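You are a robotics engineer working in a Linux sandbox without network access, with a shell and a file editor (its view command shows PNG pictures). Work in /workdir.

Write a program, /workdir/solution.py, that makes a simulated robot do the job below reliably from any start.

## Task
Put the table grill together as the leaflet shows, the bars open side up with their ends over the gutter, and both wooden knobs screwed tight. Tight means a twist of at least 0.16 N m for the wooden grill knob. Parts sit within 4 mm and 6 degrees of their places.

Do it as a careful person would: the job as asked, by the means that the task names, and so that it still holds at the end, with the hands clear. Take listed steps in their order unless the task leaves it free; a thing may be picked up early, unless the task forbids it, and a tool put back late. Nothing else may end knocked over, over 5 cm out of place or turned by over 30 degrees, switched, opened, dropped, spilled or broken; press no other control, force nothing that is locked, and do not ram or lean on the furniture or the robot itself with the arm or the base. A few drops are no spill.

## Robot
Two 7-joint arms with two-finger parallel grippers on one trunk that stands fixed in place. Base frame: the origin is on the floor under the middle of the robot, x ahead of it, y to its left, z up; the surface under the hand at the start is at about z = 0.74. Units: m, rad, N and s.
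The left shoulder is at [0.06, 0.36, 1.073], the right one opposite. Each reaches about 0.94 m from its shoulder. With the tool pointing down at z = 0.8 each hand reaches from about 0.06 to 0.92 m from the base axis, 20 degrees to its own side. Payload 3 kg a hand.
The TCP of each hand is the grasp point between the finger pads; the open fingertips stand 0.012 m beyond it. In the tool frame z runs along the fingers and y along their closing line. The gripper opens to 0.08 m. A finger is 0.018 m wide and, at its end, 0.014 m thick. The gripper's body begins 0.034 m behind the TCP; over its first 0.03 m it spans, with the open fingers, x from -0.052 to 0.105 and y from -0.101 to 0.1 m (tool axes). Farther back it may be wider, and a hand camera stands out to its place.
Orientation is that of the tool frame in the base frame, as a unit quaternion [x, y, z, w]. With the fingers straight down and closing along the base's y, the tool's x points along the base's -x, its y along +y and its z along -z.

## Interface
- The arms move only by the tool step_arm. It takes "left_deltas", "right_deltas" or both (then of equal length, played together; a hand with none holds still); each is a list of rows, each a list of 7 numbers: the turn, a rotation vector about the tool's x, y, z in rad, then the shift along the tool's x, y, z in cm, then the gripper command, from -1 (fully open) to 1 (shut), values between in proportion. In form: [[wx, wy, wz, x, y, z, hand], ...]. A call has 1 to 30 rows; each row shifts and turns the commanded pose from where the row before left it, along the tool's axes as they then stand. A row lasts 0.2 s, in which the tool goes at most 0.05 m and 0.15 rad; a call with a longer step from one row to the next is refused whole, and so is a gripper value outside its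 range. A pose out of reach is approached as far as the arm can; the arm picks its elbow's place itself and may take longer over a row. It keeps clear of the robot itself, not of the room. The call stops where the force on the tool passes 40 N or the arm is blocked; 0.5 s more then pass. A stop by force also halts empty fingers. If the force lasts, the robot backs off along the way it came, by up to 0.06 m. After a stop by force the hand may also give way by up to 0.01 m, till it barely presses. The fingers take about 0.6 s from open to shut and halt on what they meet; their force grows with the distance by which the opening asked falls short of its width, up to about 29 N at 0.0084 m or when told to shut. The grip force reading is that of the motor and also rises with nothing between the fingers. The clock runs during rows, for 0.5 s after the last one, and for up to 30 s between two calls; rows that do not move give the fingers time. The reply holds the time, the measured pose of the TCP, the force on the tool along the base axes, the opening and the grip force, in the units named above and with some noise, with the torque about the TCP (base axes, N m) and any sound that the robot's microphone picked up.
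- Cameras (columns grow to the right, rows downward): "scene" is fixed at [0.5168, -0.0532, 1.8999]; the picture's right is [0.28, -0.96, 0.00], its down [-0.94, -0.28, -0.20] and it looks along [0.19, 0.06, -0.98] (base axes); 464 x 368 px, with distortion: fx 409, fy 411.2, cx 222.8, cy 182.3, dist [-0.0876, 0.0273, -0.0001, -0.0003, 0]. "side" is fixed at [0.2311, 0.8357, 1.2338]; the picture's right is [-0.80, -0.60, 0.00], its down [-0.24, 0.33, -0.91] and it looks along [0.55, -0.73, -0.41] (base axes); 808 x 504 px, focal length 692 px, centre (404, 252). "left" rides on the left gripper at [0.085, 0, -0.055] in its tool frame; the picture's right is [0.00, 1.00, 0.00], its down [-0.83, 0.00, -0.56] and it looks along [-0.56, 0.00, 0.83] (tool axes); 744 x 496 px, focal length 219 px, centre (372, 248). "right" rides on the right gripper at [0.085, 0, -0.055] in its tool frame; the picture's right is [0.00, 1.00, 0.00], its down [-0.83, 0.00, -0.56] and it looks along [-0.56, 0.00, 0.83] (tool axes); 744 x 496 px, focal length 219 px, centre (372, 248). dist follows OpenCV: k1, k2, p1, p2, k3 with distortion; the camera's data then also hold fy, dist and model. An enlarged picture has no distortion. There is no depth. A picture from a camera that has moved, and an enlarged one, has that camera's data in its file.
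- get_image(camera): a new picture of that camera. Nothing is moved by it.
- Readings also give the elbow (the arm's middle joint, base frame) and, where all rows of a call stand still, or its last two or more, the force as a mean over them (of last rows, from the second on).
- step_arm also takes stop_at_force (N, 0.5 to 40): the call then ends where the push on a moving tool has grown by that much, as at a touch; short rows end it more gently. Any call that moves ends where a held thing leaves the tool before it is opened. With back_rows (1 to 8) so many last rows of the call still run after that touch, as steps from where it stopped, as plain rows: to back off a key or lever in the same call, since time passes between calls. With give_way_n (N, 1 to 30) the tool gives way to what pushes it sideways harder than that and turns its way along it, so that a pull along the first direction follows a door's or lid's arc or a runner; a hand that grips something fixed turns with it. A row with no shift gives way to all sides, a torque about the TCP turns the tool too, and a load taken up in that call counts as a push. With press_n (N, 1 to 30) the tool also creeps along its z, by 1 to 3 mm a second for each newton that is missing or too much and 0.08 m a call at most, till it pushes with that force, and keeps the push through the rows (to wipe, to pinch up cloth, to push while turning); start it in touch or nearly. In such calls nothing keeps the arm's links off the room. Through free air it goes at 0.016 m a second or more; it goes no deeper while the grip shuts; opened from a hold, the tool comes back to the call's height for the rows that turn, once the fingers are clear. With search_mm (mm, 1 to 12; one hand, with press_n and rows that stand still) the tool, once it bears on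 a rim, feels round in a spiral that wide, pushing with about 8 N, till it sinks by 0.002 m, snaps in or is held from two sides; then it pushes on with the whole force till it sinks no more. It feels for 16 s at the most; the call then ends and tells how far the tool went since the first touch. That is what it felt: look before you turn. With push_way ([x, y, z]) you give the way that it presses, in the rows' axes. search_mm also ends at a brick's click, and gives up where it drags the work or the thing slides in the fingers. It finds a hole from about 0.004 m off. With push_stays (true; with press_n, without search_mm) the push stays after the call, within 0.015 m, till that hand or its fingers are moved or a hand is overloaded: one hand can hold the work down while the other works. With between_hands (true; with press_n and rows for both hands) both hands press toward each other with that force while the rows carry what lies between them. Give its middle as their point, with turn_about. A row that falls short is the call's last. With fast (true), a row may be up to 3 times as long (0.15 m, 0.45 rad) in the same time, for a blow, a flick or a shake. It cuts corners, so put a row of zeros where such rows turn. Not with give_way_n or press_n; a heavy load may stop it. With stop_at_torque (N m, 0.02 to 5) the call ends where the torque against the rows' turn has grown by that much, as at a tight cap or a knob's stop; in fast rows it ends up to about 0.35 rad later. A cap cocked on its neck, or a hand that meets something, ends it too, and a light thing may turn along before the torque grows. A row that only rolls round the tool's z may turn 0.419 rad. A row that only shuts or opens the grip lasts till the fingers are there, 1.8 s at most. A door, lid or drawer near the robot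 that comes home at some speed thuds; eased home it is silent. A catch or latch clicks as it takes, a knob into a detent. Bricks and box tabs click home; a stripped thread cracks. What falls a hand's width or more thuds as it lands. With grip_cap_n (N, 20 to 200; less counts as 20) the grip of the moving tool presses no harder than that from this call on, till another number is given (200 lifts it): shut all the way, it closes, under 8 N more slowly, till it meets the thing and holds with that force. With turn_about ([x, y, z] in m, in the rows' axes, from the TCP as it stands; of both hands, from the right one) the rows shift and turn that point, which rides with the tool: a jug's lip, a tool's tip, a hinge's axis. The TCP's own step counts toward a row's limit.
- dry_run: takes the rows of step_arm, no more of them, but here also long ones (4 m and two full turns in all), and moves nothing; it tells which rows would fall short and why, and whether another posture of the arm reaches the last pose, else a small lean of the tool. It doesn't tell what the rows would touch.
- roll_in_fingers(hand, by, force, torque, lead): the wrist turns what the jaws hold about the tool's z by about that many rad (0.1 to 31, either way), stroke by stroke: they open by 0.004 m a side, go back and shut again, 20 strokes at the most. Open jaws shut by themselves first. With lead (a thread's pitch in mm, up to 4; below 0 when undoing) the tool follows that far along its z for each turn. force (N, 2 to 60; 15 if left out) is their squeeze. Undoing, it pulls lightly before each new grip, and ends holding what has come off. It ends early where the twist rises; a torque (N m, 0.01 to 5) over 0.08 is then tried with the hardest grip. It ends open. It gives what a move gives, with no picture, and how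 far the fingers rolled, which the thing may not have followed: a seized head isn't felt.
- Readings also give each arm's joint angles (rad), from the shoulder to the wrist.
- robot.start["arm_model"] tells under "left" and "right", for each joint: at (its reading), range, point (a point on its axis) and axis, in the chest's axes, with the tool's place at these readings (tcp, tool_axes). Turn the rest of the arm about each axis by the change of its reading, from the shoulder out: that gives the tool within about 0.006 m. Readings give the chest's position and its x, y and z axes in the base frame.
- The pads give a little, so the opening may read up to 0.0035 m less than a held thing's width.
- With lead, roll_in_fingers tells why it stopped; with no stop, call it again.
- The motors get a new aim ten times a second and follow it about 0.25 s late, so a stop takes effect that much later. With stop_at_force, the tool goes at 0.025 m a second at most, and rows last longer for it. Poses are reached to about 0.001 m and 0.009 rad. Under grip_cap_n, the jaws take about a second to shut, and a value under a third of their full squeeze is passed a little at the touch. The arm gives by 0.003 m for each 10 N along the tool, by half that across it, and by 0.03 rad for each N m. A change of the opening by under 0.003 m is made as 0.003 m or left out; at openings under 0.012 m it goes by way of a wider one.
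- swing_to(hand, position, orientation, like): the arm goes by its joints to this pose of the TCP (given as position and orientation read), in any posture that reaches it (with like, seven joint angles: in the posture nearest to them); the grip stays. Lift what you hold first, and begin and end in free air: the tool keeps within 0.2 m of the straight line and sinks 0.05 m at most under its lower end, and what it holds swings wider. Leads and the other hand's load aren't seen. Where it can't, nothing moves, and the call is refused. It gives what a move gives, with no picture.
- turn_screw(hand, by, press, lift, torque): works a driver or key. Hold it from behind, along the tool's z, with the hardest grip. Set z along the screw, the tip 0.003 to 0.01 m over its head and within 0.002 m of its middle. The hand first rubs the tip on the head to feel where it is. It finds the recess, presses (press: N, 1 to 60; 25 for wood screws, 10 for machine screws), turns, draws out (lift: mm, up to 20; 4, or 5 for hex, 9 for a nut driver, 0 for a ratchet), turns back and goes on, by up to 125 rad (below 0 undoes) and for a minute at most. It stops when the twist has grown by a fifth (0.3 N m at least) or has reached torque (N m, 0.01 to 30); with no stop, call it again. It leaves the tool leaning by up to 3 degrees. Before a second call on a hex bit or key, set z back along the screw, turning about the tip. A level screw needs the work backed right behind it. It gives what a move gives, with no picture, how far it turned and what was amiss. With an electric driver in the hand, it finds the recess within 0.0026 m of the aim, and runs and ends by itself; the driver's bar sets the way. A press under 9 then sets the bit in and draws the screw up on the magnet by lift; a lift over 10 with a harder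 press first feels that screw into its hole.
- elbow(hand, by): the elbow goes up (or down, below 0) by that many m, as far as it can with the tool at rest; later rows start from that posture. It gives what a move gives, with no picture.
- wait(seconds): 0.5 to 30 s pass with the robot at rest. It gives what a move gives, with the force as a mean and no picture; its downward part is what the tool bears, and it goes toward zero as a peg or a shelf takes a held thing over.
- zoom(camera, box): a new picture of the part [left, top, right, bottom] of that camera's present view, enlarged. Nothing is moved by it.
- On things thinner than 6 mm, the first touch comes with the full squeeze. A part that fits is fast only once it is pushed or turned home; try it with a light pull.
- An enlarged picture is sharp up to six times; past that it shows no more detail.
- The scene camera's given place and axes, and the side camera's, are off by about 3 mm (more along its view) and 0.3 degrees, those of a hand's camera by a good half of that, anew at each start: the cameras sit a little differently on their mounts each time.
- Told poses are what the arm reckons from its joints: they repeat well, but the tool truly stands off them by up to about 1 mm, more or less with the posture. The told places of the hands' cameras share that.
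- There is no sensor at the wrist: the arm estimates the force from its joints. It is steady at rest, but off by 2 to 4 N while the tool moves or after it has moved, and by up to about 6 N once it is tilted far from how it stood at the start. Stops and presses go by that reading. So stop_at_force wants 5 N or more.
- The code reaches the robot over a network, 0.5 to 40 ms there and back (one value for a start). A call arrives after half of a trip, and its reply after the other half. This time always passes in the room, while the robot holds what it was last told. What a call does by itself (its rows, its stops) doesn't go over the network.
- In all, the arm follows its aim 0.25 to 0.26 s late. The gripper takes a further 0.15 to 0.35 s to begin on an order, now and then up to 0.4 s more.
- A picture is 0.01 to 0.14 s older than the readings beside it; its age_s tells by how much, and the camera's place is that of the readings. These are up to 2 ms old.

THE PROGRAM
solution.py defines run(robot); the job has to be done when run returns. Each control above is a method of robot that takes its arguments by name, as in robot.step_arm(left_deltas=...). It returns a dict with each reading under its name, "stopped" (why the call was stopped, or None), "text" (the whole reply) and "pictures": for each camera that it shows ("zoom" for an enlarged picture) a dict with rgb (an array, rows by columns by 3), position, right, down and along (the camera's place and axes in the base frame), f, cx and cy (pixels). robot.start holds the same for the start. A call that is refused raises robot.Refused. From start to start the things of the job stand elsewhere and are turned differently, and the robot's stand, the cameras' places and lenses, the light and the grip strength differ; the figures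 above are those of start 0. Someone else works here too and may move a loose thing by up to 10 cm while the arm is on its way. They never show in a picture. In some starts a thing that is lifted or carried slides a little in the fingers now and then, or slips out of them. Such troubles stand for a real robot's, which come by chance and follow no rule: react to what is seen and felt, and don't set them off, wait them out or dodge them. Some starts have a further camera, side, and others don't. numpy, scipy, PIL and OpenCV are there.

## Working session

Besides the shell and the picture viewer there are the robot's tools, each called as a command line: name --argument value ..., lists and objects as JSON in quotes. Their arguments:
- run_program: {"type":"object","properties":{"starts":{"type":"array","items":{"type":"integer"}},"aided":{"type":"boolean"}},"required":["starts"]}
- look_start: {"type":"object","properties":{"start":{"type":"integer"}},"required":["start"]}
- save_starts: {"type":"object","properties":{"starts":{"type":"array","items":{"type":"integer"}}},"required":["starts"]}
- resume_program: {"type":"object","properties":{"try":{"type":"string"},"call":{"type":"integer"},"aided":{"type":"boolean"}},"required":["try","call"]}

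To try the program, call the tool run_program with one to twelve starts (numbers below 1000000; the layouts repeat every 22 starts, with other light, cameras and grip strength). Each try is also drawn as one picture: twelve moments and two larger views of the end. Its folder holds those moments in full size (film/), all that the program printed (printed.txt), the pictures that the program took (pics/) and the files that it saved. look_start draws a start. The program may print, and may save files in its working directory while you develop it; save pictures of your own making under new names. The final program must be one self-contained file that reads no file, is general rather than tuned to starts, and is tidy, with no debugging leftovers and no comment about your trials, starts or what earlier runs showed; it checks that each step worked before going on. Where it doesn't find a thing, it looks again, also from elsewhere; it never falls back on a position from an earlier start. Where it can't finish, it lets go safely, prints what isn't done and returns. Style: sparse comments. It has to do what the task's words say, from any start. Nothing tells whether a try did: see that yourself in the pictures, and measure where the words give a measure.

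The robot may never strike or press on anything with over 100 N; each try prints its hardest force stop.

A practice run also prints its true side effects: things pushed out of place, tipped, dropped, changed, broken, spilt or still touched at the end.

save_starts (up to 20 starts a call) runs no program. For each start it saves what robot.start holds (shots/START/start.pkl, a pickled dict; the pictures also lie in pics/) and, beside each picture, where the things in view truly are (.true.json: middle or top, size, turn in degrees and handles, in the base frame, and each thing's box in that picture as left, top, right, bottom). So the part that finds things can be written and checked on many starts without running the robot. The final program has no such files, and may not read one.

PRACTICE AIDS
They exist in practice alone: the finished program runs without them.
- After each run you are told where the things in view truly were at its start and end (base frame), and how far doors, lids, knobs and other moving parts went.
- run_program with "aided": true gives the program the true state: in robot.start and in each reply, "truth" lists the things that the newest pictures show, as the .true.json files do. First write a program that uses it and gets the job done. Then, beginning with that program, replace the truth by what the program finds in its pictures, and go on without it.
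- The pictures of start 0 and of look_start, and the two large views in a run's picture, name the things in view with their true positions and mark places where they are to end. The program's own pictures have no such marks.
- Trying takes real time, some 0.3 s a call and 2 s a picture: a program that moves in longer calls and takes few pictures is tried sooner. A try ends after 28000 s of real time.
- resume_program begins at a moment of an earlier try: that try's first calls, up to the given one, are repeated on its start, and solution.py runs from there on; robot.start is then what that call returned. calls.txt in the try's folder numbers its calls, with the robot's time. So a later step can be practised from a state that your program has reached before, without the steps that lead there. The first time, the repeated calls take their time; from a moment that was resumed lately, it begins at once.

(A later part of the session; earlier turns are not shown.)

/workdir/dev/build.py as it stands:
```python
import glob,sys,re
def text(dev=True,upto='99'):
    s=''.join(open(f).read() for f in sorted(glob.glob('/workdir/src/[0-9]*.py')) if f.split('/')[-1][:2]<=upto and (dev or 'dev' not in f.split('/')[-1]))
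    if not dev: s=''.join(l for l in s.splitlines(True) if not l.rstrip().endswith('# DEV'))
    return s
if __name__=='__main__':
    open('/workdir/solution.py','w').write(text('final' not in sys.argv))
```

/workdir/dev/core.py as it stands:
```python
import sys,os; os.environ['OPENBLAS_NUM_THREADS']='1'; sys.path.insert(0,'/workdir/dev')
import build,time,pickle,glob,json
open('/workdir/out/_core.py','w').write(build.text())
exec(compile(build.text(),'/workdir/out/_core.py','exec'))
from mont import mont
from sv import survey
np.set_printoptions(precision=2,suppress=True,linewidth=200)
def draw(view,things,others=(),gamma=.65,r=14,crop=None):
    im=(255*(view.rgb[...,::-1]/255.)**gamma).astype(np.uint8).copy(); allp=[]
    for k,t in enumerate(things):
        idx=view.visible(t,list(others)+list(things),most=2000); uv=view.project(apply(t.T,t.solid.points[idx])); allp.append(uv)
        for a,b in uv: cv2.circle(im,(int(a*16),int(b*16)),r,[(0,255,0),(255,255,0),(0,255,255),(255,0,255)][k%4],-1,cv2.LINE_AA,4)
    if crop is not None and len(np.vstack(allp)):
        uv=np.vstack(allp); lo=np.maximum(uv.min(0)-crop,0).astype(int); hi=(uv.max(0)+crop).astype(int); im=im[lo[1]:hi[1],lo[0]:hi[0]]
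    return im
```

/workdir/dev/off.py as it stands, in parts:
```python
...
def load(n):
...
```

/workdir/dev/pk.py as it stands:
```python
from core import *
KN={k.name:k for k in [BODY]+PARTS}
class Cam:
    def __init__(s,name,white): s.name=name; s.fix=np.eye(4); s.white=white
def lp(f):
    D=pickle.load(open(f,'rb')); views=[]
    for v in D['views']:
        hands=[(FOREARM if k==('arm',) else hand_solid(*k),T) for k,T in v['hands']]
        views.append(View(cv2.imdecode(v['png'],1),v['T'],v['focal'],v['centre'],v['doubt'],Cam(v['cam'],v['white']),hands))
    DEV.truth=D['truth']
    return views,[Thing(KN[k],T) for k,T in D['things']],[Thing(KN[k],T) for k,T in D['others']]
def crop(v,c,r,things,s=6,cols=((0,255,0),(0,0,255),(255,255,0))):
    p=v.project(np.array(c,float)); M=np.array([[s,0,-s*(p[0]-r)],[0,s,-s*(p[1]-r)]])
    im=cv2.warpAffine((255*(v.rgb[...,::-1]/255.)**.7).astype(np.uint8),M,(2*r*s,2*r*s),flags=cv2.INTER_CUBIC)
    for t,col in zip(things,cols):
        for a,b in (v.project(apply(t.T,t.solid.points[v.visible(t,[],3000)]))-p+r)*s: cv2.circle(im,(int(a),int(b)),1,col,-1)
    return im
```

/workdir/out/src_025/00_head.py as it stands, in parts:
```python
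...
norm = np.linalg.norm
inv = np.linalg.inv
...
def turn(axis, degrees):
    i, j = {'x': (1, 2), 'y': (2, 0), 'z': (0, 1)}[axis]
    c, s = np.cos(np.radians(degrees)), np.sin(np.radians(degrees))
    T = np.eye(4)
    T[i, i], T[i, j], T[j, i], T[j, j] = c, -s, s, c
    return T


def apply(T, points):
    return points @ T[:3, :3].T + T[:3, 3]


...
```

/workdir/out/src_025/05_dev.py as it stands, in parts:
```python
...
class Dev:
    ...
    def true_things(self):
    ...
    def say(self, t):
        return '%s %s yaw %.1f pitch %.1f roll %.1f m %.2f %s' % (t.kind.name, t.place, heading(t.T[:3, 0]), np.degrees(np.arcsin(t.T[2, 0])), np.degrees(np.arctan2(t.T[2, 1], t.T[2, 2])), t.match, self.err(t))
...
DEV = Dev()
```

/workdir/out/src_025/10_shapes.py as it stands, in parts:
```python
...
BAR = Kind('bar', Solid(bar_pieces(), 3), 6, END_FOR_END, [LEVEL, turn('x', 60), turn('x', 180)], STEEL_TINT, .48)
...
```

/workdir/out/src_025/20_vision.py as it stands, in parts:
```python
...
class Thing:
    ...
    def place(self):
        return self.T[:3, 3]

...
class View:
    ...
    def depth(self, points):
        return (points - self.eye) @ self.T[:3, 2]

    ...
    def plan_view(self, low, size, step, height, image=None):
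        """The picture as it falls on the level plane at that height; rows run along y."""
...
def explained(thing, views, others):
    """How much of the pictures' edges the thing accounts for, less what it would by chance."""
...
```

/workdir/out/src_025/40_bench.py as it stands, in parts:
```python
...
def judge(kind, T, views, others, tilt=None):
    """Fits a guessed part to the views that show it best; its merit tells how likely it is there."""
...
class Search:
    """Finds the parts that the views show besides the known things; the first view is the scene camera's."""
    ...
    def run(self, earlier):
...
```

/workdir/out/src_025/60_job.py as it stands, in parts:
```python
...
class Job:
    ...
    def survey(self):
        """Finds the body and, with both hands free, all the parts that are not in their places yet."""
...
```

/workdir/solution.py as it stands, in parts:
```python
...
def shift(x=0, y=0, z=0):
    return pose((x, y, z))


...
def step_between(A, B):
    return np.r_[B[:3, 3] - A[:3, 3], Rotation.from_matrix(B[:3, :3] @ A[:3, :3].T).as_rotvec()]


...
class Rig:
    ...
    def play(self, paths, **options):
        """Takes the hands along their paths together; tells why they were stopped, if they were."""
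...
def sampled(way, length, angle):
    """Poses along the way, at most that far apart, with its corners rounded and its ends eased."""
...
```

```bash
cd /workdir/runs && grep -v "review\|swung" 025_start78/log.txt | cut -c1-260 | head -42; echo ......; grep -v "review\|swung\|   body" 025_start78/log.txt | grep -B12 -A22 "held thing left" | cut -c1-200 | head -60
```

```text
[5 9s] pads left 0.64 [0.4 0.3 0.5]
[6 9s] pads right 0.64 [0.5 0.7 1.1]
[29 24s] survey body [738.9  58.6 740.5] yaw -0.9 pitch 0.0 roll 0.0 m 0.43 err[0.6 0.1 0.5] 0
[29 24s]   parts (4 2 1 6 2)
[29 24s] brinks (inf inf) False
[29 24s] body way ((738 58 0) (690 -26 0) (690 -26 -15) (690 -26 -30) (690 -26 -45) (684 -26 -60) (630 -50 -90)) ([-70.   86.5  65. ] [ 67.5 -86.5  65.7])
[39 67s]    body [739.2  58.4 740.5] yaw -0.9 pitch -0.0 roll -0.0 m 0.39 err[ 0.9 -0.1  0.5] 0
[46 81s]    ! step_arm stopped in row 22 (left hand): the force on the tool passed its limit at 40 N (the readings are from after the stop) | 
[46 81s] slid stopped in row 22 (left hand): the force on the tool passed its limit at 40 N (the readings are from after the stop); the commanded pose is now the measured one ((2.70 45.00 [ 0.1 -2.1 -3. ] (103.78 88.32)) (2.70 44.60 [-8.5 -3.9  3.7] (217.24 88
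[51 84s]    body [694.7 -15.9 740.6] yaw -1.5 pitch 0.0 roll -0.0 m 0.40 err[ 0.3 -0.4  0.6] 1
[51 84s] !!!!!!!! TROUBLE the body did not follow
[84 116s] survey body [694.4 -15.7 740.6] yaw -1.6 pitch -0.0 roll 0.0 m 0.45 err[ 0.1 -0.2  0.6] 1
[84 116s]   parts (4 2 1 6 2)
[84 116s] brinks (inf inf) False
[84 116s] body way ((694 -15 -1) (684 -32 -1) (690 -38 -16) (690 -38 -31) (690 -38 -46) (690 -38 -61) (630 -50 -90)) ([-105.    86.5   65. ] [105.  -86.5  65. ])
[94 138s]    body [694.4 -16.1 740.6] yaw -1.6 pitch 0.0 roll -0.0 m 0.40 err[ 0.1 -0.6  0.6] 1
[100 153s]    ! step_arm stopped in row 3 (left hand): the force on the tool passed its limit at 40 N (the readings are from after the stop) | 
[100 153s] slid stopped in row 3 (left hand): the force on the tool passed its limit at 40 N (the readings are from after the stop); the commanded pose is now the measured one ((2.70 45.00 [ 1.8 -1.1 -1.3] (73.67 54.63)) (2.70 45.20 [-8.3  1.3  2.3] (181.84 54
[105 156s]    body [689.6 -38.  740.5] yaw -35.4 pitch 0.0 roll 0.0 m 0.42 err[ 0.6 -0.4  0.5] 0
[105 156s] !!!!!!!! TROUBLE the body did not follow
[138 187s] survey body [689.4 -37.8 740.5] yaw -35.3 pitch -0.0 roll 0.0 m 0.44 err[ 0.4 -0.2  0.5] 0
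[138 187s]   parts (4 2 1 6 2)
[138 187s] brinks (inf inf) False
[138 187s] body way ((689 -37 -35) (690 -38 -35) (684 -44 -50) (666 -8 -65) (640 -50 -90)) ([-141.5   42.    78. ] [141.5 -42.   78. ])
[148 208s]    body [689.2 -37.7 740.6] yaw -35.3 pitch 0.0 roll -0.0 m 0.41 err[ 0.1 -0.   0.6] 0
[154 225s] slid None ((2.70 44.80 [ 2.8  3.7 -0.6] (0.68 0.13)) (2.70 45.20 [3.1 2.8 1.2] (0.95 0.51)))
[159 228s]    body [639.5 -50.2 740.6] yaw -89.9 pitch -0.0 roll 0.0 m 0.44 err[ 0.  -0.2  0.6] 0
[159 228s] == fill brick [94.5  0.  32.5]
[159 228s] plan 6.08 right [ 654.8 -398.1  763.1] [-0.  0. 14.] [ 0.  0. -1.]
[165 241s]   seen brick [ 655.  -397.   761.8] yaw 0.1 pitch 0.5 roll -0.6 m 0.57 err[ 0.  -1.  -1.2] 0
[167 242s]   seen brick [ 655.3 -396.8  761.9] yaw 0.1 pitch 0.6 roll -0.0 m 0.56 err[ 0.3 -0.8 -1.1] 1
[169 246s]   down -0.04 [ 0.6 -0.3 -0. ] [ 1.2 -0.6  1.3] 48.00
[170 248s]   shut 44.90 44.60 [ 0.9 -0.4  0.7]
[176 254s]    body [639.4 -51.  740.6] yaw -89.9 pitch -0.0 roll 0.1 m 0.47 err[-0.1 -1.   0.6] 0
[176 254s]   held brick [ 638.8 -141.9  813.5] yaw 0.3 pitch -0.4 roll -9.6 m 0.53 err[ 0.8 -0.9 -0.5] 1 slid [-0.2 -0.1 -1.7 -0.7  0.6 -0.2]
[179 261s]   lowered (0 0) -0.33 [ 0.5 -0.3 -0.3] [ 0.8  2.2 -1.6]
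[182 261s]    body [639.4 -51.  740.8] yaw -89.9 pitch -0.0 roll 0.0 m 0.49 err[-0.1 -1.   0.8] 0
[182 261s]   held brick [ 640.1 -143.8  775.5] yaw -0.2 pitch 0.6 roll -9.2 m 0.60 err[ 1.1 -0.8 -0.5] 1 slid [-0.1 -0.   0.1  1.3 -0.3  0.1]
[182 261s]   before -1.49
[187 265s]    body [639.4 -51.  740.8] yaw -89.9 pitch -0.0 roll 0.0 m 0.46 err[-0.1 -1.   0.8] 0
[187 265s]   left brick [ 639.8 -144.1  772.5] yaw 0.0 pitch 0.2 roll -1.0 m 0.65 err[ 0.8 -1.1  0.5] 0 miss (1.62 1.06) [ 0.3  1.4 -0.7]
[187 265s] == fill brick [-94.5   0.   32.5]
......
[414 548s]   held bar [ 634.4 -112.7  859.5] yaw -0.7 pitch 2.1 roll 1.1 m 0.45 err[0.4 0.3 0.5] 2 slid [ 0.5 -0.6  2.4  0.9 -0.5  0.1]
[417 557s]    ! step_arm stopped in row 23 (left hand): the force on the tool changed by as much as was asked | 
[417 557s]   lowered (0 0) 1.08 [-0.6 -0.   1.1] [ 1.  -0.4 -0.8]
[420 557s]   held bar [ 633.1 -113.6  829.1] yaw 0.2 pitch 2.6 roll -0.6 m 0.44 err[0.1 0.4 1.1] 3 slid [-0.   0.   0.1 -0.6 -0.1 -0.1]
[420 557s]   before -0.57
[425 561s]   left bar [ 632.8 -113.3  828.1] yaw 0.7 pitch 2.4 roll -0.5 m 0.41 err[0.8 0.7 0.1] 2 miss (0.94 0.67) [-0.9 -0.3  0.1]
[425 561s] == fill bar [21.  -6.4 87.4]
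[425 561s] plan 3.12 left [773.1 330.6 767. ] [ 0.  10.9 13.6] [-0.  0. -1.]
[429 571s]   seen bar [772.8 330.5 766.9] yaw 167.6 pitch 0.6 roll -1.3 m 0.48 err[0.8 0.5 0.9] 1
[431 573s]   seen bar [773.  330.3 767.5] yaw 167.6 pitch 0.6 roll -1.2 m 0.55 err[1.  0.3 1.5] 1
[433 577s]   down -0.12 [-0.   0.1 -0.1] [ 0.7  0.3 -1.3] 8.20
[434 578s]   shut 2.30 45.00 [ 0.3  0.7 -1.5]
[435 579s]    ! step_arm stopped in row 5 (left hand): the held thing left the tool | 
[435 579s] !!!!!!!! TROUBLE stopped in row 5 (left hand): the held thing left the tool; the commanded pose is now the measured one
[465 605s] survey body [639.3 -50.3 740.1] yaw -89.9 pitch -0.0 roll 0.0 m 0.41 err[-0.2 -0.3  0.1] 0
[465 605s]   weighed bar [936.8  -4.2 831. ] yaw 93.9 pitch 3.8 roll 51.8 m 0.29 err[304.8 109.8   3. ] 87 0.44 -> bar [935.6  96.9 828.9] yaw 91.9 pitch -0.4 roll 9.2 m 0.25 err[ 163.6 -230.1   58.9]
[465 605s]   weighed bar [944.3 195.2 820.7] yaw -83.7 pitch -3.1 roll 55.2 m 0.23 err[ 172.3 -131.8   50.7] 72 0.38 -> bar [946.4 195.4 824.5] yaw 101.5 pitch 0.4 roll -2.0 m 0.26 err[ 174.4 -131.6  
[465 605s]   parts (4 2 1 5 2)
[465 605s] == fill bar [21.  -6.4 87.4]
[465 605s] plan 3.21 left [781.4 368.  765.3] [ 0.  10.9 13.6] [-0.  0. -1.]
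[470 642s]   seen bar [781.1 367.2 766.8] yaw 167.5 pitch 0.5 roll -1.5 m 0.46 err[1.1 0.2 0.8] 1
[472 644s]   seen bar [781.1 367.2 767.3] yaw 167.6 pitch 0.6 roll -1.2 m 0.54 err[1.1 0.2 1.3] 1
[474 648s]   down 0.23 [-0.7 -0.6  0.2] [2.4 0.2 0.1] 8.20
[475 649s]   shut 2.00 44.90 [1.7 0.  0.5]
[482 659s]   held bar [632.5 -70.6 858.8] yaw 0.1 pitch 1.5 roll 1.3 m 0.46 err[-0.5  0.4  0.8] 2 slid [ 0.4 -0.6  3.2  1.1 -0.7  0.1]
[484 666s]    ! step_arm stopped in row 23 (left hand): the force on the tool changed by as much as was asked | 
[484 666s]   lowered (0 0) 1.16 [ 0.9 -0.6  1.2] [ 2.4  0.4 -1.1]
[487 666s]   held bar [634.  -72.2 829.2] yaw 0.1 pitch 2.7 roll -0.6 m 0.42 err[-0.  -0.2  1.2] 3 slid [-0.  -0.1 -0.2 -0.5 -0.1 -0. ]
[487 666s]   before -0.23
[492 670s]   left bar [633.7 -71.4 827.9] yaw 0.5 pitch 2.1 roll 0.8 m 0.35 err[ 0.7  0.6 -0.1] 2 miss (0.41 0.72) [ 0.2 -0.3 -0.1]
[492 670s] == fill bar [-21.   -6.4  87.4]
[492 670s] plan 3.91 left [789.2 404.6 766.8] [ 0.  10.9 13.6] [-0.  0. -1.]
[496 681s]   seen bar [789.1 404.4 767.2] yaw 167.6 pitch 0.7 roll -1.6 m 0.48 err[1.1 0.4 1.2] 1
[498 682s]   seen bar [789.1 404.5 767.3] yaw 167.6 pitch 0.5 roll -1.4 m 0.55 err[1.1 0.5 1.3] 1
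[500 686s]   down -0.59 [ 0.3  1.2 -0.5] [ 2.  -1.3 -0.2] 8.20
[501 687s]   shut 2.30 45.70 [ 2.5 -2.9  0.3]
```

```bash
cd /workdir/runs && sed -n 40,52p 025_start78/calls.txt | cut -c1-200; ls 025_start78 025_start78/film | head -70; grep -n "slid stopped" 025_start78/log.txt | cut -c190-400; grep -B8 "fingers did not" 025_start70/log.txt | head -12 | cut -c1-200
```

```text
40 68.8 s step_arm
41 69.9 s step_arm
42 70.8 s step_arm
43 72.9 s step_arm
44 75.0 s step_arm
45 76.1 s step_arm
46 80.8 s step_arm
47 82.4 s step_arm
48 83.7 s step_arm
49 83.7 s zoom
50 83.7 s zoom
51 83.8 s zoom
52 85.0 s step_arm
025_start78:
calls.txt
d029_survey.jpg
d029_survey.pkl
d084_survey.jpg
d084_survey.pkl
d138_survey.jpg
d138_survey.pkl
d167_pick.jpg
d167_pick.pkl
d176_held.jpg
d176_held.pkl
d182_held.jpg
d182_held.pkl
d187_left.jpg
d187_left.pkl
d192_pick.jpg
d192_pick.pkl
d202_held.jpg
d202_held.pkl
d208_held.jpg
d208_held.pkl
d213_left.jpg
d213_left.pkl
d218_pick.jpg
d218_pick.pkl
d227_held.jpg
d227_held.pkl
d232_held.jpg
d232_held.pkl
d237_left.jpg
d237_left.pkl
d242_pick.jpg
d242_pick.pkl
d252_held.jpg
d252_held.pkl
d257_held.jpg
d257_held.pkl
d262_left.jpg
d262_left.pkl
d267_pick.jpg
d267_pick.pkl
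d276_held.jpg
d276_held.pkl
d283_held.jpg
d283_held.pkl
d288_left.jpg
d288_left.pkl
d293_pick.jpg
d293_pick.pkl
d302_held.jpg
d302_held.pkl
d327_held.jpg
d327_held.pkl
d331_held.jpg
d331_held.pkl
d341_held.jpg
d341_held.pkl
d346_left.jpg
d346_left.pkl
d351_pick.jpg
d351_pick.pkl
d360_held.jpg
d360_held.pkl
d366_held.jpg
d366_held.pkl
d371_left.jpg
d371_left.pkl
d380_pick.jpg
d380_pick.pkl
0 [ 0.1 -2.1 -3. ] (103.78 88.32)) (2.70 44.60 [-8.5 -3.9  3.7] (217.24 88.44)))
00 [ 1.8 -1.1 -1.3] (73.67 54.63)) (2.70 45.20 [-8.3  1.3  2.3] (181.84 54.75)))
[292 378s]    body [632.3 -72.1 741. ] yaw -90.0 pitch -0.0 roll 0.1 m 0.38 err[0.8 0.9 1. ] 0
[292 378s]   left bar [ 626.1 -135.6  828.4] yaw 0.0 pitch 2.4 roll -0.7 m 0.47 err[1.1 0.4 0.4] 2 miss (0.58 0.40) [ 0.4 -0.4  0. ]
[292 378s] == fill bar [21.  -6.4 87.4]
[292 378s] plan 2.68 left [799.5 294.2 766.6] [-0.  10.9 13.6] [ 0.  0. -1.]
[296 389s]   seen bar [799.9 293.8 766.4] yaw 0.8 pitch 0.1 roll -0.6 m 0.63 err[ 0.9 -0.2  0.4] 0
[298 390s]   seen bar [799.8 293.9 766.6] yaw 0.9 pitch 0.1 roll -0.5 m 0.62 err[ 0.8 -0.1  0.6] 0
[300 394s]    ! step_arm stopped in row 8 (left hand): the force on the tool changed by as much as was asked | 
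[300 394s]   down 10.15 [-0.1  0.1 10.1] [0.3 0.3 2.2] 8.90
[300 394s] !!!!!!!! TROUBLE the fingers did not get round the bar
--
[462 592s]   parts (4 2 1 6 2)
[462 592s] == fill bar [-105.    -6.4   87.4]
```

View /workdir/runs/025_start78/d465_survey.jpg

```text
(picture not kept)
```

```bash
cd /workdir/dev && cat > t_e.py <<'EOF'
from pk import *
DEV.quiet=True; DEV.log=lambda *a: None
f=sys.argv[1]
V,T,O=lp(f); t0=time.time()
known=[T[0]]+[t for t in T[1:] if (abs(apply(inv(T[0].T),t.place)[:2])<(180,120)).all() and t.place[2]>768]
S=Search(V,known); found=S.run(())
tr=[u for u in DEV.true_things() if u.kind is BAR and min(norm(u.place-t.place) for t in found)>6]
print(tr and DEV.say(tr[0]), [t for t in DEV.truth if abs(t['centre'][1]*1000-tr[0].place[1])<1 and 'bar' in t['name']])
u=tr[0]
for g in S.guesses:
    if g.kind is BAR and norm(g.place-u.place)<25: print(DEV.say(g),round(g.merit,2))
print()
res=[]
for roll in range(0,360,20):
    g=judge(BAR,u.T@turn('x',roll),V,found,5); res.append(g); print(roll,DEV.say(g),round(g.merit,2),round(explained(g,V,found)))
g=max(res,key=lambda g:explained(g,V,found))
cv2.imwrite('m.jpg',np.hstack([crop(v,u.place,int(130*v.focal/v.depth(u.place)),[g],max(1,round(300/(130*v.focal/v.depth(u.place)))))[:520,:520] for v in (V[0],V[1],V[3])]))
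EOF
python3 t_e.py ../runs/025_start78/d465_survey.pkl
```

```text
bar [772. 327. 770.] yaw -12.0 pitch 0.0 roll 0.0 m 0.00 err[0. 0. 0.] 0 [{'name': 'grill bar', 'centre': [0.772, 0.327, 0.77], 'size': [0.024, 0.196, 0.017], 'yaw': -102.0, 'tilt': 39, 'foot_top_z': [0.756, 0.784]}]

0 bar [772.94 326.87 766.97] yaw -12.1 pitch -0.7 roll -13.9 m 0.33 err[ 0.94 -0.13 -3.03] 1 0.44 1210
20 bar [774.7  334.27 754.89] yaw -12.0 pitch -1.6 roll 28.4 m 0.26 err[  2.7    7.27 -15.11] 2 0.35 981
40 bar [775.68 334.4  750.37] yaw -12.1 pitch -0.6 roll 43.3 m 0.25 err[  3.68   7.4  -19.63] 1 0.34 1219
60 bar [774.   331.93 767.07] yaw -12.6 pitch 0.2 roll 66.7 m 0.38 err[ 2.    4.93 -2.93] 1 0.47 1058
80 bar [773.28 327.45 767.08] yaw -12.7 pitch 0.5 roll 94.5 m 0.37 err[ 1.28  0.45 -2.92] 1 0.47 1111
100 bar [773.36 327.66 767.31] yaw -12.7 pitch 0.6 roll 96.0 m 0.35 err[ 1.36  0.66 -2.69] 1 0.45 1082
120 bar [774.05 332.   772.33] yaw -12.5 pitch -0.3 roll 123.2 m 0.44 err[2.05 5.   2.33] 1 0.56 1057
140 bar [774.13 329.47 763.93] yaw -13.0 pitch 2.1 roll 137.3 m 0.36 err[ 2.13  2.47 -6.07] 2 0.43 610
160 bar [773.9  331.84 772.12] yaw -12.9 pitch 0.6 roll 157.7 m 0.33 err[1.9  4.84 2.12] 1 0.45 711
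180 bar [773.67 330.99 766.71] yaw -12.3 pitch -0.4 roll -177.1 m 0.37 err[ 1.67  3.99 -3.29] 1 0.5 811
200 bar [773.2  329.27 767.96] yaw -12.5 pitch 0.0 roll -155.1 m 0.39 err[ 1.2   2.27 -2.04] 0 0.53 922
220 bar [772.53 326.14 769.83] yaw -12.5 pitch -0.1 roll -130.7 m 0.32 err[ 0.53 -0.86 -0.17] 1 0.42 954
240 bar [773.45 329.02 771.6 ] yaw -13.7 pitch 2.1 roll -114.3 m 0.38 err[1.45 2.02 1.6 ] 3 0.47 825
260 bar [774.25 333.42 768.24] yaw -12.1 pitch -0.6 roll -96.7 m 0.45 err[ 2.25  6.42 -1.76] 1 0.55 750
280 bar [774.93 335.06 755.38] yaw -12.4 pitch -0.2 roll -88.1 m 0.38 err[  2.93   8.06 -14.62] 0 0.52 953
300 bar [773.95 331.91 767.92] yaw -12.4 pitch -0.2 roll -67.1 m 0.42 err[ 1.95  4.91 -2.08] 0 0.57 917
320 bar [773.04 327.49 769.44] yaw -12.4 pitch -0.4 roll -38.6 m 0.42 err[ 1.04  0.49 -0.56] 1 0.53 1527
340 bar [772.68 326.38 779.93] yaw -12.0 pitch -0.8 roll -19.1 m 0.36 err[ 0.68 -0.62  9.93] 1 0.51 1390
```

```bash
cd /workdir/dev && cat > l_tip.py <<'EOF'
import glob,pickle,json
seen=set(); out=[]
for f in sorted(glob.glob('../runs/0[12]*/d*survey.pkl')):
    try: D=pickle.load(open(f,'rb'))
    except Exception as e: continue
    for t in D['truth'] or []:
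        if t.get('tilt',0)>14 and 'knob' not in t['name']:
            key=(f.split('/')[2],t['name'],round(t['tilt']/8),round(t['centre'][1]*100))
            if key not in seen:
                seen.add(key); print(f[8:],t['name'],t['centre'],t['yaw'],t['tilt']); out.append(f)
json.dump(sorted(set(out)),open('tipped.json','w'))
EOF
python3 l_tip.py
```

```text
014_start13/d217_survey.pkl grill bar [0.696, 0.17, 0.982] -90.0 18
014_start13/d250_survey.pkl grill bar [0.591, 0.378, 0.747] -49.0 37
015_start13/d230_survey.pkl grill bar [0.697, 0.17, 0.986] -89.0 20
018_start12/d383_survey.pkl grill bar [0.798, 0.444, 0.773] 78.0 100
018_start24/d342_survey.pkl grill bar [0.816, 0.465, 0.77] -89.0 73
020_start24/d030_survey.pkl grill bar [0.816, 0.465, 0.77] -89.0 73
020_start24/d161_survey.pkl grill bar [0.816, 0.462, 0.77] -89.0 53
025_start70/d1145_survey.pkl grill bar [0.801, 0.296, 0.77] -89.0 42
025_start70/d1429_survey.pkl grill bar [0.8, 0.296, 0.77] -89.0 46
025_start70/d462_survey.pkl grill bar [0.8, 0.291, 0.77] -89.0 37
025_start70/d967_survey.pkl grill bar [0.799, 0.295, 0.77] -89.0 32
025_start78/d465_survey.pkl grill bar [0.772, 0.327, 0.77] -102.0 39
025_start78/d573_survey.pkl grill bar [0.772, 0.327, 0.77] -102.0 53
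```

```bash
cd /workdir/dev && grep -h "  down " ../runs/02[2-5]*/log.txt | awk '{ if ($4>2.5) print }' | cut -c1-100; grep -h "  down " ../runs/02[2-5]*/log.txt | wc -l; grep "slid " ../runs/0[12]*/log.txt | grep -v held | grep -v None | cut -c1-130; grep "slid None" ../runs/02[2-5]*/log.txt | wc -l; ls ../runs/025_start78/film; python3 - <<'EOF'
from pk import *
V,T,O=lp('../runs/025_start78/d084_survey.pkl'); a=V[0].plan_view((450,-450),(600,900),1,760,V[0].rgb)[::-1,:,::-1]
V,T,O=lp('../runs/025_start78/d138_survey.pkl'); b=V[0].plan_view((450,-450),(600,900),1,760,V[0].rgb)[::-1,:,::-1]
cv2.imwrite('m.jpg',np.hstack([a,b]))
EOF
```

```text
[590 973s]   down 7.60 [0.4 0.1 7.6] [1.  0.1 3.3] 46.20
[631 1025s]   down 7.05 [ 0.7 -0.8  7. ] [-0.9  0.9  2.9] 38.40
[816 1260s]   down 7.66 [ 0.6 -0.7  7.6] [-1.   1.6  2.2] 37.70
[271 340s]   down 3.04 [0.3 0.2 3. ] [0.7 2.  0.7] 11.80
[300 394s]   down 10.15 [-0.1  0.1 10.1] [0.3 0.3 2.2] 8.90
603
../runs/017_start12/log.txt:[39 75s] slid stopped in row 22 (left hand): the force on the tool passed its limit at 40 N (the readi
../runs/017_start14/log.txt:[40 69s] slid stopped in row 14 (right hand): the force on the tool passed its limit at 40 N (the read
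../runs/018_start24/log.txt:[430 654s] slid stopped in row 12 (left hand): the force on the tool passed its limit at 46 N (the rea
../runs/025_start78/log.txt:[46 81s] slid stopped in row 22 (left hand): the force on the tool passed its limit at 40 N (the readi
../runs/025_start78/log.txt:[100 153s] slid stopped in row 3 (left hand): the force on the tool passed its limit at 40 N (the read
35
00_0s.png
01_65s.png
02_86s.png
03_136s.png
04_197s.png
05_277s.png
06_348s.png
07_484s.png
08_708s.png
09_974s.png
10_1089s.png
11_1218s.png
```

View /workdir/dev/m.jpg

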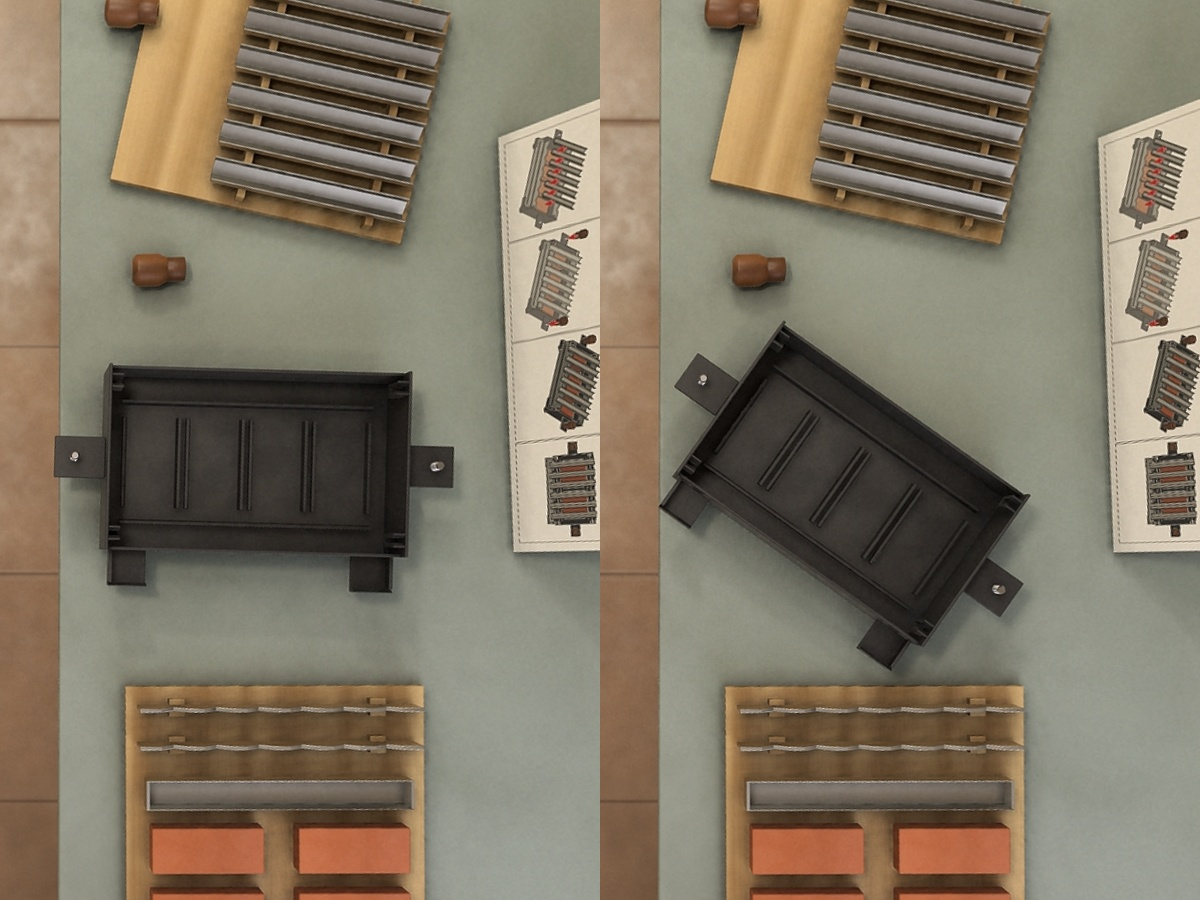

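```bash
cd /workdir/dev && cat tail_resume.py; sed -n 36,48p ../runs/025_start78/calls.txt; sed -n 1,3p ../runs/025_start78/calls.txt
```

```text
_run = run
def run(robot):
    global Job
    start = dict(robot.start)
    if 'left' not in start['pictures']:
        start.update(robot.wait(seconds=.5))
        start['pictures'] = {}
        for cam in ('left', 'right', 'scene'):
            reply = robot.get_image(camera=cam); start['pictures'][cam] = reply['pictures'][cam]
        DEV.truth = reply['truth']
    class Shim:
        def __getattr__(self, name): return start if name == 'start' else getattr(robot, name)
    job = Job(Shim())
    job.rig.grip({arm: 80 if arm.width > 20 or arm.width < 1 else 12 for arm in job.rig.arms})
    job.rig.play({arm: arm.through([raised(arm.T, 70)]) for arm in job.rig.arms if arm.T[2, 3] < 900} or {job.rig.left: [job.rig.left.T]})
    for arm in job.rig.arms:
        arm.opening = 80; job.park(arm); job.rig.calibrate(arm)
    DEV.truth = robot.get_image(camera='scene')['truth']
    true = DEV.true_things()
    job.body = [t for t in true if t.kind is BODY][0]
    for step in STEPS:
        for slot in step:
            for t in true:
                if t.kind is slot.kind and norm(t.place - (job.body.T @ slot.T)[:3, 3]) < 6:
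                    t.T = job.body.T @ slot.T; job.filled[slot] = t; job.parts.append(t)
    if any(s.kind is BAR for s in job.filled):
        for slot in STEPS[0] + STEPS[1] + STEPS[2]:
            if slot not in job.filled:
                t = Thing(slot.kind, job.body.T @ slot.T); job.filled[slot] = t; job.parts.append(t)
    job.ground = ConvexHull(np.array([[530, -520], [920, -520], [920, 560], [530, 560]])).equations
    def once(views):
        job.body.match = 0; del job.fit_body
    job.fit_body = once
    DEV.log('resumed', len(job.filled))
    Job = lambda robot: job
    _run(robot)
36 67.1 s step_arm
37 67.1 s zoom
38 67.2 s zoom
39 67.2 s zoom
40 68.8 s step_arm
41 69.9 s step_arm
42 70.8 s step_arm
43 72.9 s step_arm
44 75.0 s step_arm
45 76.1 s step_arm
46 80.8 s step_arm
47 82.4 s step_arm
48 83.7 s step_arm
1 3.5 s swing_to
2 4.5 s step_arm
3 8.0 s swing_to
```

```bash
cd /workdir/dev && python3 build.py && cat >> ../solution.py <<'EOF'

def run(robot):
    start = dict(robot.start)
    start['pictures'] = {}
    for cam in ('left', 'right', 'scene'):
        reply = robot.get_image(camera=cam); start['pictures'][cam] = reply['pictures'][cam]
    class Shim:
        def __getattr__(self, name): return start if name == 'start' else getattr(robot, name)
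    rig = Rig(Shim())
    for arm in rig.arms: arm.opening = 0
    B = shift(739.2, 58.4, 740.5) @ turn('z', -.9)
    way = [B] + [shift(x, y, 740.5) @ turn('z', a) for x, y, a in ((690, -26, -.9), (690, -26, -15.9), (690, -26, -30.9), (690, -26, -45.9))]
    poses = sampled(way, 6, 1.5)
    held = {arm: inv(B) @ arm.T for arm in rig.arms}
    for k in range(0, 39, 3):
        stopped = rig.play({arm: [T @ held[arm] for T in poses[k:k + 3]] for arm in rig.arms})
        print(k, bool(stopped), *[f'{arm.name[0]} F{arm.force} e{step_between(poses[k + 2] @ held[arm], arm.T) * (1, 1, 1, 57, 57, 57)} J{arm.joints.round()}' for arm in rig.arms])
        if stopped: break
EOF
```

```text
(no output)
```

resume_program --try "025_start78" --call 45 --aided true

```text
start 78: the program ran to its end; ended at 91 s after 16 calls; force stops 0; side effects: grill body is still touched; picture: runs/026_start78/film.png
truly, at the start (base frame, m): table grill body middle [0.738, 0.041, 0.781], turned -1.0 degrees; grill bar middle [0.796, 0.442, 0.766], turned -102.0 degrees; grill bar middle [0.788, 0.404, 0.766], turned -102.0 degrees; grill bar middle [0.78, 0.367, 0.766], turned -102.0 degrees; grill bar middle [0.772, 0.33, 0.766], turned -102.0 degrees; grill bar middle [0.764, 0.293, 0.766], turned -102.0 degrees; grill bar middle [0.756, 0.256, 0.766], turned -102.0 degrees; notched bearer middle [0.726, -0.257, 0.766], turned 0.0 degrees; notched bearer middle [0.726, -0.294, 0.766], turned 0.0 degrees; grease gutter middle [0.727, -0.342, 0.762], turned 0.0 degrees; fire brick middle [0.655, -0.396, 0.763], turned -90.0 degrees; fire brick middle [0.655, -0.46, 0.763], turned -90.0 degrees; fire brick middle [0.799, -0.396, 0.763], turned -90.0 degrees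; fire brick middle [0.799, -0.46, 0.763], turned -90.0 degrees; wooden grill knob middle [0.581, 0.439, 0.76], turned 108.0 degrees; wooden grill knob middle [0.608, 0.18, 0.756], turned 92.0 degrees
truly, at the end (base frame, m): table grill body middle [0.682, -0.041, 0.781], turned -28.0 degrees; grill bar middle [0.796, 0.442, 0.766], turned -102.0 degrees; grill bar middle [0.788, 0.404, 0.766], turned -102.0 degrees; grill bar middle [0.78, 0.367, 0.766], turned -102.0 degrees; grill bar middle [0.772, 0.33, 0.766], turned -102.0 degrees; grill bar middle [0.764, 0.293, 0.766], turned -102.0 degrees; grill bar middle [0.756, 0.256, 0.766], turned -102.0 degrees; notched bearer middle [0.726, -0.257, 0.766], turned 0.0 degrees; notched bearer middle [0.726, -0.294, 0.766], turned 0.0 degrees; grease gutter middle [0.727, -0.342, 0.762], turned 0.0 degrees; fire brick middle [0.655, -0.396, 0.763], turned -90.0 degrees; fire brick middle [0.655, -0.46, 0.763], turned -90.0 degrees; fire brick middle [0.799, -0.396, 0.763], turned -90.0 degrees; fire brick middle [0.799, -0.46, 0.763], turned -90.0 degrees; wooden grill knob middle [0.581, 0.439, 0.76], turned 108.0 degrees; wooden grill knob middle [0.608, 0.18, 0.756], turned 92.0 degrees
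9  1.6  0.   0.   0.  -0. ] J[ 17.  39.   2. 104.  -2.  38.  20.] r F[4.3 2.4 0.9] e[ 0.9  1.5  0.   0.   0.  -0. ] J[  25.   66.   -1.   56.   -6.   47. -151.]
3 False l F[ 1.4  5.4 -0.2] e[ 0.4  2.  -0.2  0.1 -0.1 -0.2] J[ 18.  38.   2. 105.  -2.  37.  21.] r F[4.4 3.8 0.8] e[-0.3  1.6  0.1  0.  -0.2 -0.1] J[  25.   63.   -1.   62.   -6.   44. -150.]
6 False l F[ 4.1  5.4 -0.1] e[-0.3  0.1 -0.3  0.1  0.1 -0.1] J[ 19.  38.   2. 105.  -2.  37.  23.] r F[5.1 3.3 1. ] e[-0.8 -0.2  0.1  0.  -0.  -0.1] J[  25.   59.   -2.   69.   -5.   41. -152.]
9 False l F[ 1.9  6.4 -1.8] e[ 0.3  0.4 -0.3  0.1  0.1  0.2] J[ 21.  38.   3. 106.  -2.  37.  24.] r F[4.6 4.5 0.9] e[ 0.8  0.8 -0.1  0.1 -0.1  0.4] J[  24.   56.   -2.   74.   -5.   39. -153.]
12 False l F[ 2.5  4.6 -2.7] e[-0.5 -1.4 -0.2 -0.1  0.   0.1] J[ 22.  37.   3. 106.  -3.  36.  26.] r F[5.6 2.7 0.7] e[-0.5 -1.3  0.  -0.  -0.3  0.1] J[  23.   53.   -2.   80.   -5.   35. -153.]
15 False l F[ 0.7  3.2 -6.6] e[ 0.1  0.1 -0.2  0.   0.1  0. ] J[ 24.  37.   3. 107.  -3.  37.  28.] r F[ 2.8  2.3 -0.5] e[-0.2 -0.1  0.  -0.1  0.5  0. ] J[  22.   51.   -2.   84.   -5.   34. -154.]
18 False l F[ 2.5  3.1 -6. ] e[ 0.4 -0.1 -0.2  0.1 -0.2 -0.1] J[ 24.  37.   3. 107.  -3.  36.  28.] r F[ 4.7  2.7 -2.2] e[ 0.4 -0.   0.  -0.  -0.   0.1] J[  22.   49.   -2.   88.   -6.   32. -153.]
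21 False l F[ 1.7 -0.8 -7.1] e[-2.1 -2.4 -0.2 -0.1  0.   0.5] J[ 24.  38.   4. 106.  -3.  37.  25.] r F[ 2.4  2.3 -1.7] e[-0.3 -1.4  0.2 -0.  -0.1  0.5] J[  23.   47.   -3.   91.   -6.   31. -150.]
24 False l F[-5.2  1.2  0.6] e[ 0.3 -0.3 -0.1  0.1  0.3 -0.1] J[ 22.  38.   5. 104.  -4.  38.  20.] r F[ 4.8 -0.3  0.5] e[-0.1 -0.4  0.1 -0.1  0.2 -0. ] J[  24.   46.   -5.   93.   -5.   31. -145.]
27 False l F[-4.7 -0.8  0.6] e[ 0.6  0.2 -0.3 -0.1 -0.2 -0.1] J[ 21.  39.   5. 103.  -5.  38.  15.] r F[5.5 0.2 1.3] e[ 0.2  0.3  0.2  0.  -0.1 -0. ] J[  26.   45.   -7.   95.   -5.   30. -140.]
30 False l F[-0.8  0.4 -4.3] e[ 0.3  0.2 -0.1  0.1  0.2 -0.1] J[ 20.  40.   6. 102.  -6.  39.  10.] r F[ 5.  -0.1  2. ] e[0.3 0.2 0.4 0.1 0.1 0.1] J[  28.   45.   -9.   97.   -3.   30. -137.]
33 False l F[ 2.5  0.1 -6.1] e[ 0.3 -0.5 -0.1 -0.1 -0.3 -0.1] J[ 19.  41.   7. 100.  -7.  39.   6.] r F[ 2.8 -1.1  2.1] e[-0.2 -0.7  0.3 -0.  -0.  -0.1] J[  30.   43.  -11.   99.   -3.   30. -132.]
36 False l F[ 1.6 -1.  -6.7] e[0.3 0.2 0.  0.  0.  0. ] J[17. 42.  8. 98. -8. 41.  2.] r F[ 5.3 -0.7  1.7] e[ 0.4  0.1  0.1  0.1 -0.2  0.1] J[  31.   43.  -12.  100.   -2.   30. -127.]
```

```bash
cd /workdir && sed -i 's/for k in range(0, 39, 3):/for k in range(0, 39, 19):/; s/poses\[k:k + 3\]/poses[k:k + 19]/; s/poses\[k + 2\]/poses[min(k + 18, len(poses) - 1)]/' solution.py
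```

```text
(no output)
```

resume_program --try "025_start78" --call 45

```text
start 78: the program ran to its end; ended at 89 s after 6 calls; force stops 0; side effects: grill body is still touched; picture: runs/027_start78/film.png
truly, at the start (base frame, m): table grill body middle [0.738, 0.041, 0.781], turned -1.0 degrees; grill bar middle [0.796, 0.442, 0.766], turned -102.0 degrees; grill bar middle [0.788, 0.404, 0.766], turned -102.0 degrees; grill bar middle [0.78, 0.367, 0.766], turned -102.0 degrees; grill bar middle [0.772, 0.33, 0.766], turned -102.0 degrees; grill bar middle [0.764, 0.293, 0.766], turned -102.0 degrees; grill bar middle [0.756, 0.256, 0.766], turned -102.0 degrees; notched bearer middle [0.726, -0.257, 0.766], turned 0.0 degrees; notched bearer middle [0.726, -0.294, 0.766], turned 0.0 degrees; grease gutter middle [0.727, -0.342, 0.762], turned 0.0 degrees; fire brick middle [0.655, -0.396, 0.763], turned -90.0 degrees; fire brick middle [0.655, -0.46, 0.763], turned -90.0 degrees; fire brick middle [0.799, -0.396, 0.763], turned -90.0 degrees; fire brick middle [0.799, -0.46, 0.763], turned -90.0 degrees; wooden grill knob middle [0.581, 0.439, 0.76], turned 108.0 degrees; wooden grill knob middle [0.608, 0.18, 0.756], turned 92.0 degrees
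truly, at the end (base frame, m): table grill body middle [0.677, -0.038, 0.781], turned -46.0 degrees; grill bar middle [0.796, 0.442, 0.766], turned -102.0 degrees; grill bar middle [0.788, 0.404, 0.766], turned -102.0 degrees; grill bar middle [0.78, 0.367, 0.766], turned -102.0 degrees; grill bar middle [0.772, 0.33, 0.766], turned -102.0 degrees; grill bar middle [0.764, 0.293, 0.766], turned -102.0 degrees; grill bar middle [0.756, 0.256, 0.766], turned -102.0 degrees; notched bearer middle [0.726, -0.257, 0.766], turned 0.0 degrees; notched bearer middle [0.726, -0.294, 0.766], turned 0.0 degrees; grease gutter middle [0.727, -0.342, 0.762], turned 0.0 degrees; fire brick middle [0.655, -0.396, 0.763], turned -90.0 degrees; fire brick middle [0.655, -0.46, 0.763], turned -90.0 degrees; fire brick middle [0.799, -0.396, 0.763], turned -90.0 degrees; fire brick middle [0.799, -0.46, 0.763], turned -90.0 degrees; wooden grill knob middle [0.581, 0.439, 0.76], turned 108.0 degrees; wooden grill knob middle [0.608, 0.18, 0.756], turned 92.0 degrees
0 False l F[ 2.   6.1 -1.8] e[ 1.3  2.8  0.   0.1 -0.  -0.2] J[ 24.  37.   3. 107.  -3.  37.  27.] r F[ 6.1  4.5 -0.5] e[ 0.5  2.1  0.1  0.  -0.2 -0.2] J[  23.   50.   -2.   86.   -5.   33. -153.]
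19 False l F[-5.5 -0.2 -1. ] e[-2.  -2.9 -0.3  0.2  0.2  0.7] J[18. 42.  7. 99. -8. 41.  4.] r F[1.7 1.  3.8] e[ 0.2 -2.   0.1 -0.1 -0.3  0.9] J[  30.   43.  -11.  100.   -4.   29. -129.]
38 False l F[-4.1 -2.  -0.8] e[ 0.4 -0.4 -0.6 -0.2 -0.2 -0.1] J[ 14.  47.  11.  89. -11.  45. -16.] r F[ 6.1 -0.1 -1.9] e[-0.4  0.3  0.6  0.   0.1 -0. ] J[  39.   40.  -18.  106.   -0.   31. -109.]
```

```bash
cd /workdir && sed -i 's/for k in range(0, 39, 19):/for k in range(0, 39, 30):/; s/poses\[k:k + 19\]/poses[k:k + 30]/; s/k + 18/k + 29/' solution.py && sed -i 's/^    poses = sampled(way, 6, 1.5)$/    poses = sampled(way, 6, 1.5); print(np.array([(*T[:2, 3], heading(T[:3, 0])) for T in poses[16:26]]).T)/' solution.py
```

```text
(no output)
```

resume_program --try "025_start78" --call 45

```text
start 78: the program ran to its end; ended at 88 s after 5 calls; force stops 0; side effects: grill body is still touched; picture: runs/028_start78/film.png
truly, at the start (base frame, m): table grill body middle [0.738, 0.041, 0.781], turned -1.0 degrees; grill bar middle [0.796, 0.442, 0.766], turned -102.0 degrees; grill bar middle [0.788, 0.404, 0.766], turned -102.0 degrees; grill bar middle [0.78, 0.367, 0.766], turned -102.0 degrees; grill bar middle [0.772, 0.33, 0.766], turned -102.0 degrees; grill bar middle [0.764, 0.293, 0.766], turned -102.0 degrees; grill bar middle [0.756, 0.256, 0.766], turned -102.0 degrees; notched bearer middle [0.726, -0.257, 0.766], turned 0.0 degrees; notched bearer middle [0.726, -0.294, 0.766], turned 0.0 degrees; grease gutter middle [0.727, -0.342, 0.762], turned 0.0 degrees; fire brick middle [0.655, -0.396, 0.763], turned -90.0 degrees; fire brick middle [0.655, -0.46, 0.763], turned -90.0 degrees; fire brick middle [0.799, -0.396,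 0.763], turned -90.0 degrees; fire brick middle [0.799, -0.46, 0.763], turned -90.0 degrees; wooden grill knob middle [0.581, 0.439, 0.76], turned 108.0 degrees; wooden grill knob middle [0.608, 0.18, 0.756], turned 92.0 degrees
truly, at the end (base frame, m): table grill body middle [0.678, -0.037, 0.781], turned -46.0 degrees; grill bar middle [0.796, 0.442, 0.766], turned -102.0 degrees; grill bar middle [0.788, 0.404, 0.766], turned -102.0 degrees; grill bar middle [0.78, 0.367, 0.766], turned -102.0 degrees; grill bar middle [0.772, 0.33, 0.766], turned -102.0 degrees; grill bar middle [0.764, 0.293, 0.766], turned -102.0 degrees; grill bar middle [0.756, 0.256, 0.766], turned -102.0 degrees; notched bearer middle [0.726, -0.257, 0.766], turned 0.0 degrees; notched bearer middle [0.726, -0.294, 0.766], turned 0.0 degrees; grease gutter middle [0.727, -0.342, 0.762], turned 0.0 degrees; fire brick middle [0.655, -0.396, 0.763], turned -90.0 degrees; fire brick middle [0.655, -0.46, 0.763], turned -90.0 degrees; fire brick middle [0.799, -0.396, 0.763], turned -90.0 degrees; fire brick middle [0.799, -0.46, 0.763], turned -90.0 degrees; wooden grill knob middle [0.581, 0.439, 0.76], turned 108.0 degrees; wooden grill knob middle [0.608, 0.18, 0.756], turned 92.0 degrees
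[[701.6 698.7 696.1 693.8 692.1 690.9 690.3 690.1 690.  690. ]
 [ -6.1 -11.  -15.5 -19.4 -22.4 -24.4 -25.5 -25.9 -26.  -26. ]
 [ -0.9  -0.9  -1.1  -1.4  -2.   -2.9  -4.1  -5.4  -6.9  -8.4]]
0 False l F[-7.2 -0.9 -0.4] e[-0.9 -0.6 -0.1  0.1 -0.1  0.5] J[ 21.  39.   5. 103.  -5.  38.  16.] r F[ 3.6 -1.9 -0.4] e[ 0.6  0.2  0.2 -0.  -0.2  0.6] J[  26.   45.   -7.   95.   -5.   30. -141.]
30 False l F[-8.9  1.7  8. ] e[ 0.8  0.1 -0.4  0.2  0.2  0. ] J[ 14.  47.  11.  89. -11.  46. -16.] r F[ 6.5 -1.7  2.8] e[ 0.1  0.7  0.2  0.1 -0.1  0. ] J[  38.   40.  -17.  106.   -1.   31. -109.]
```

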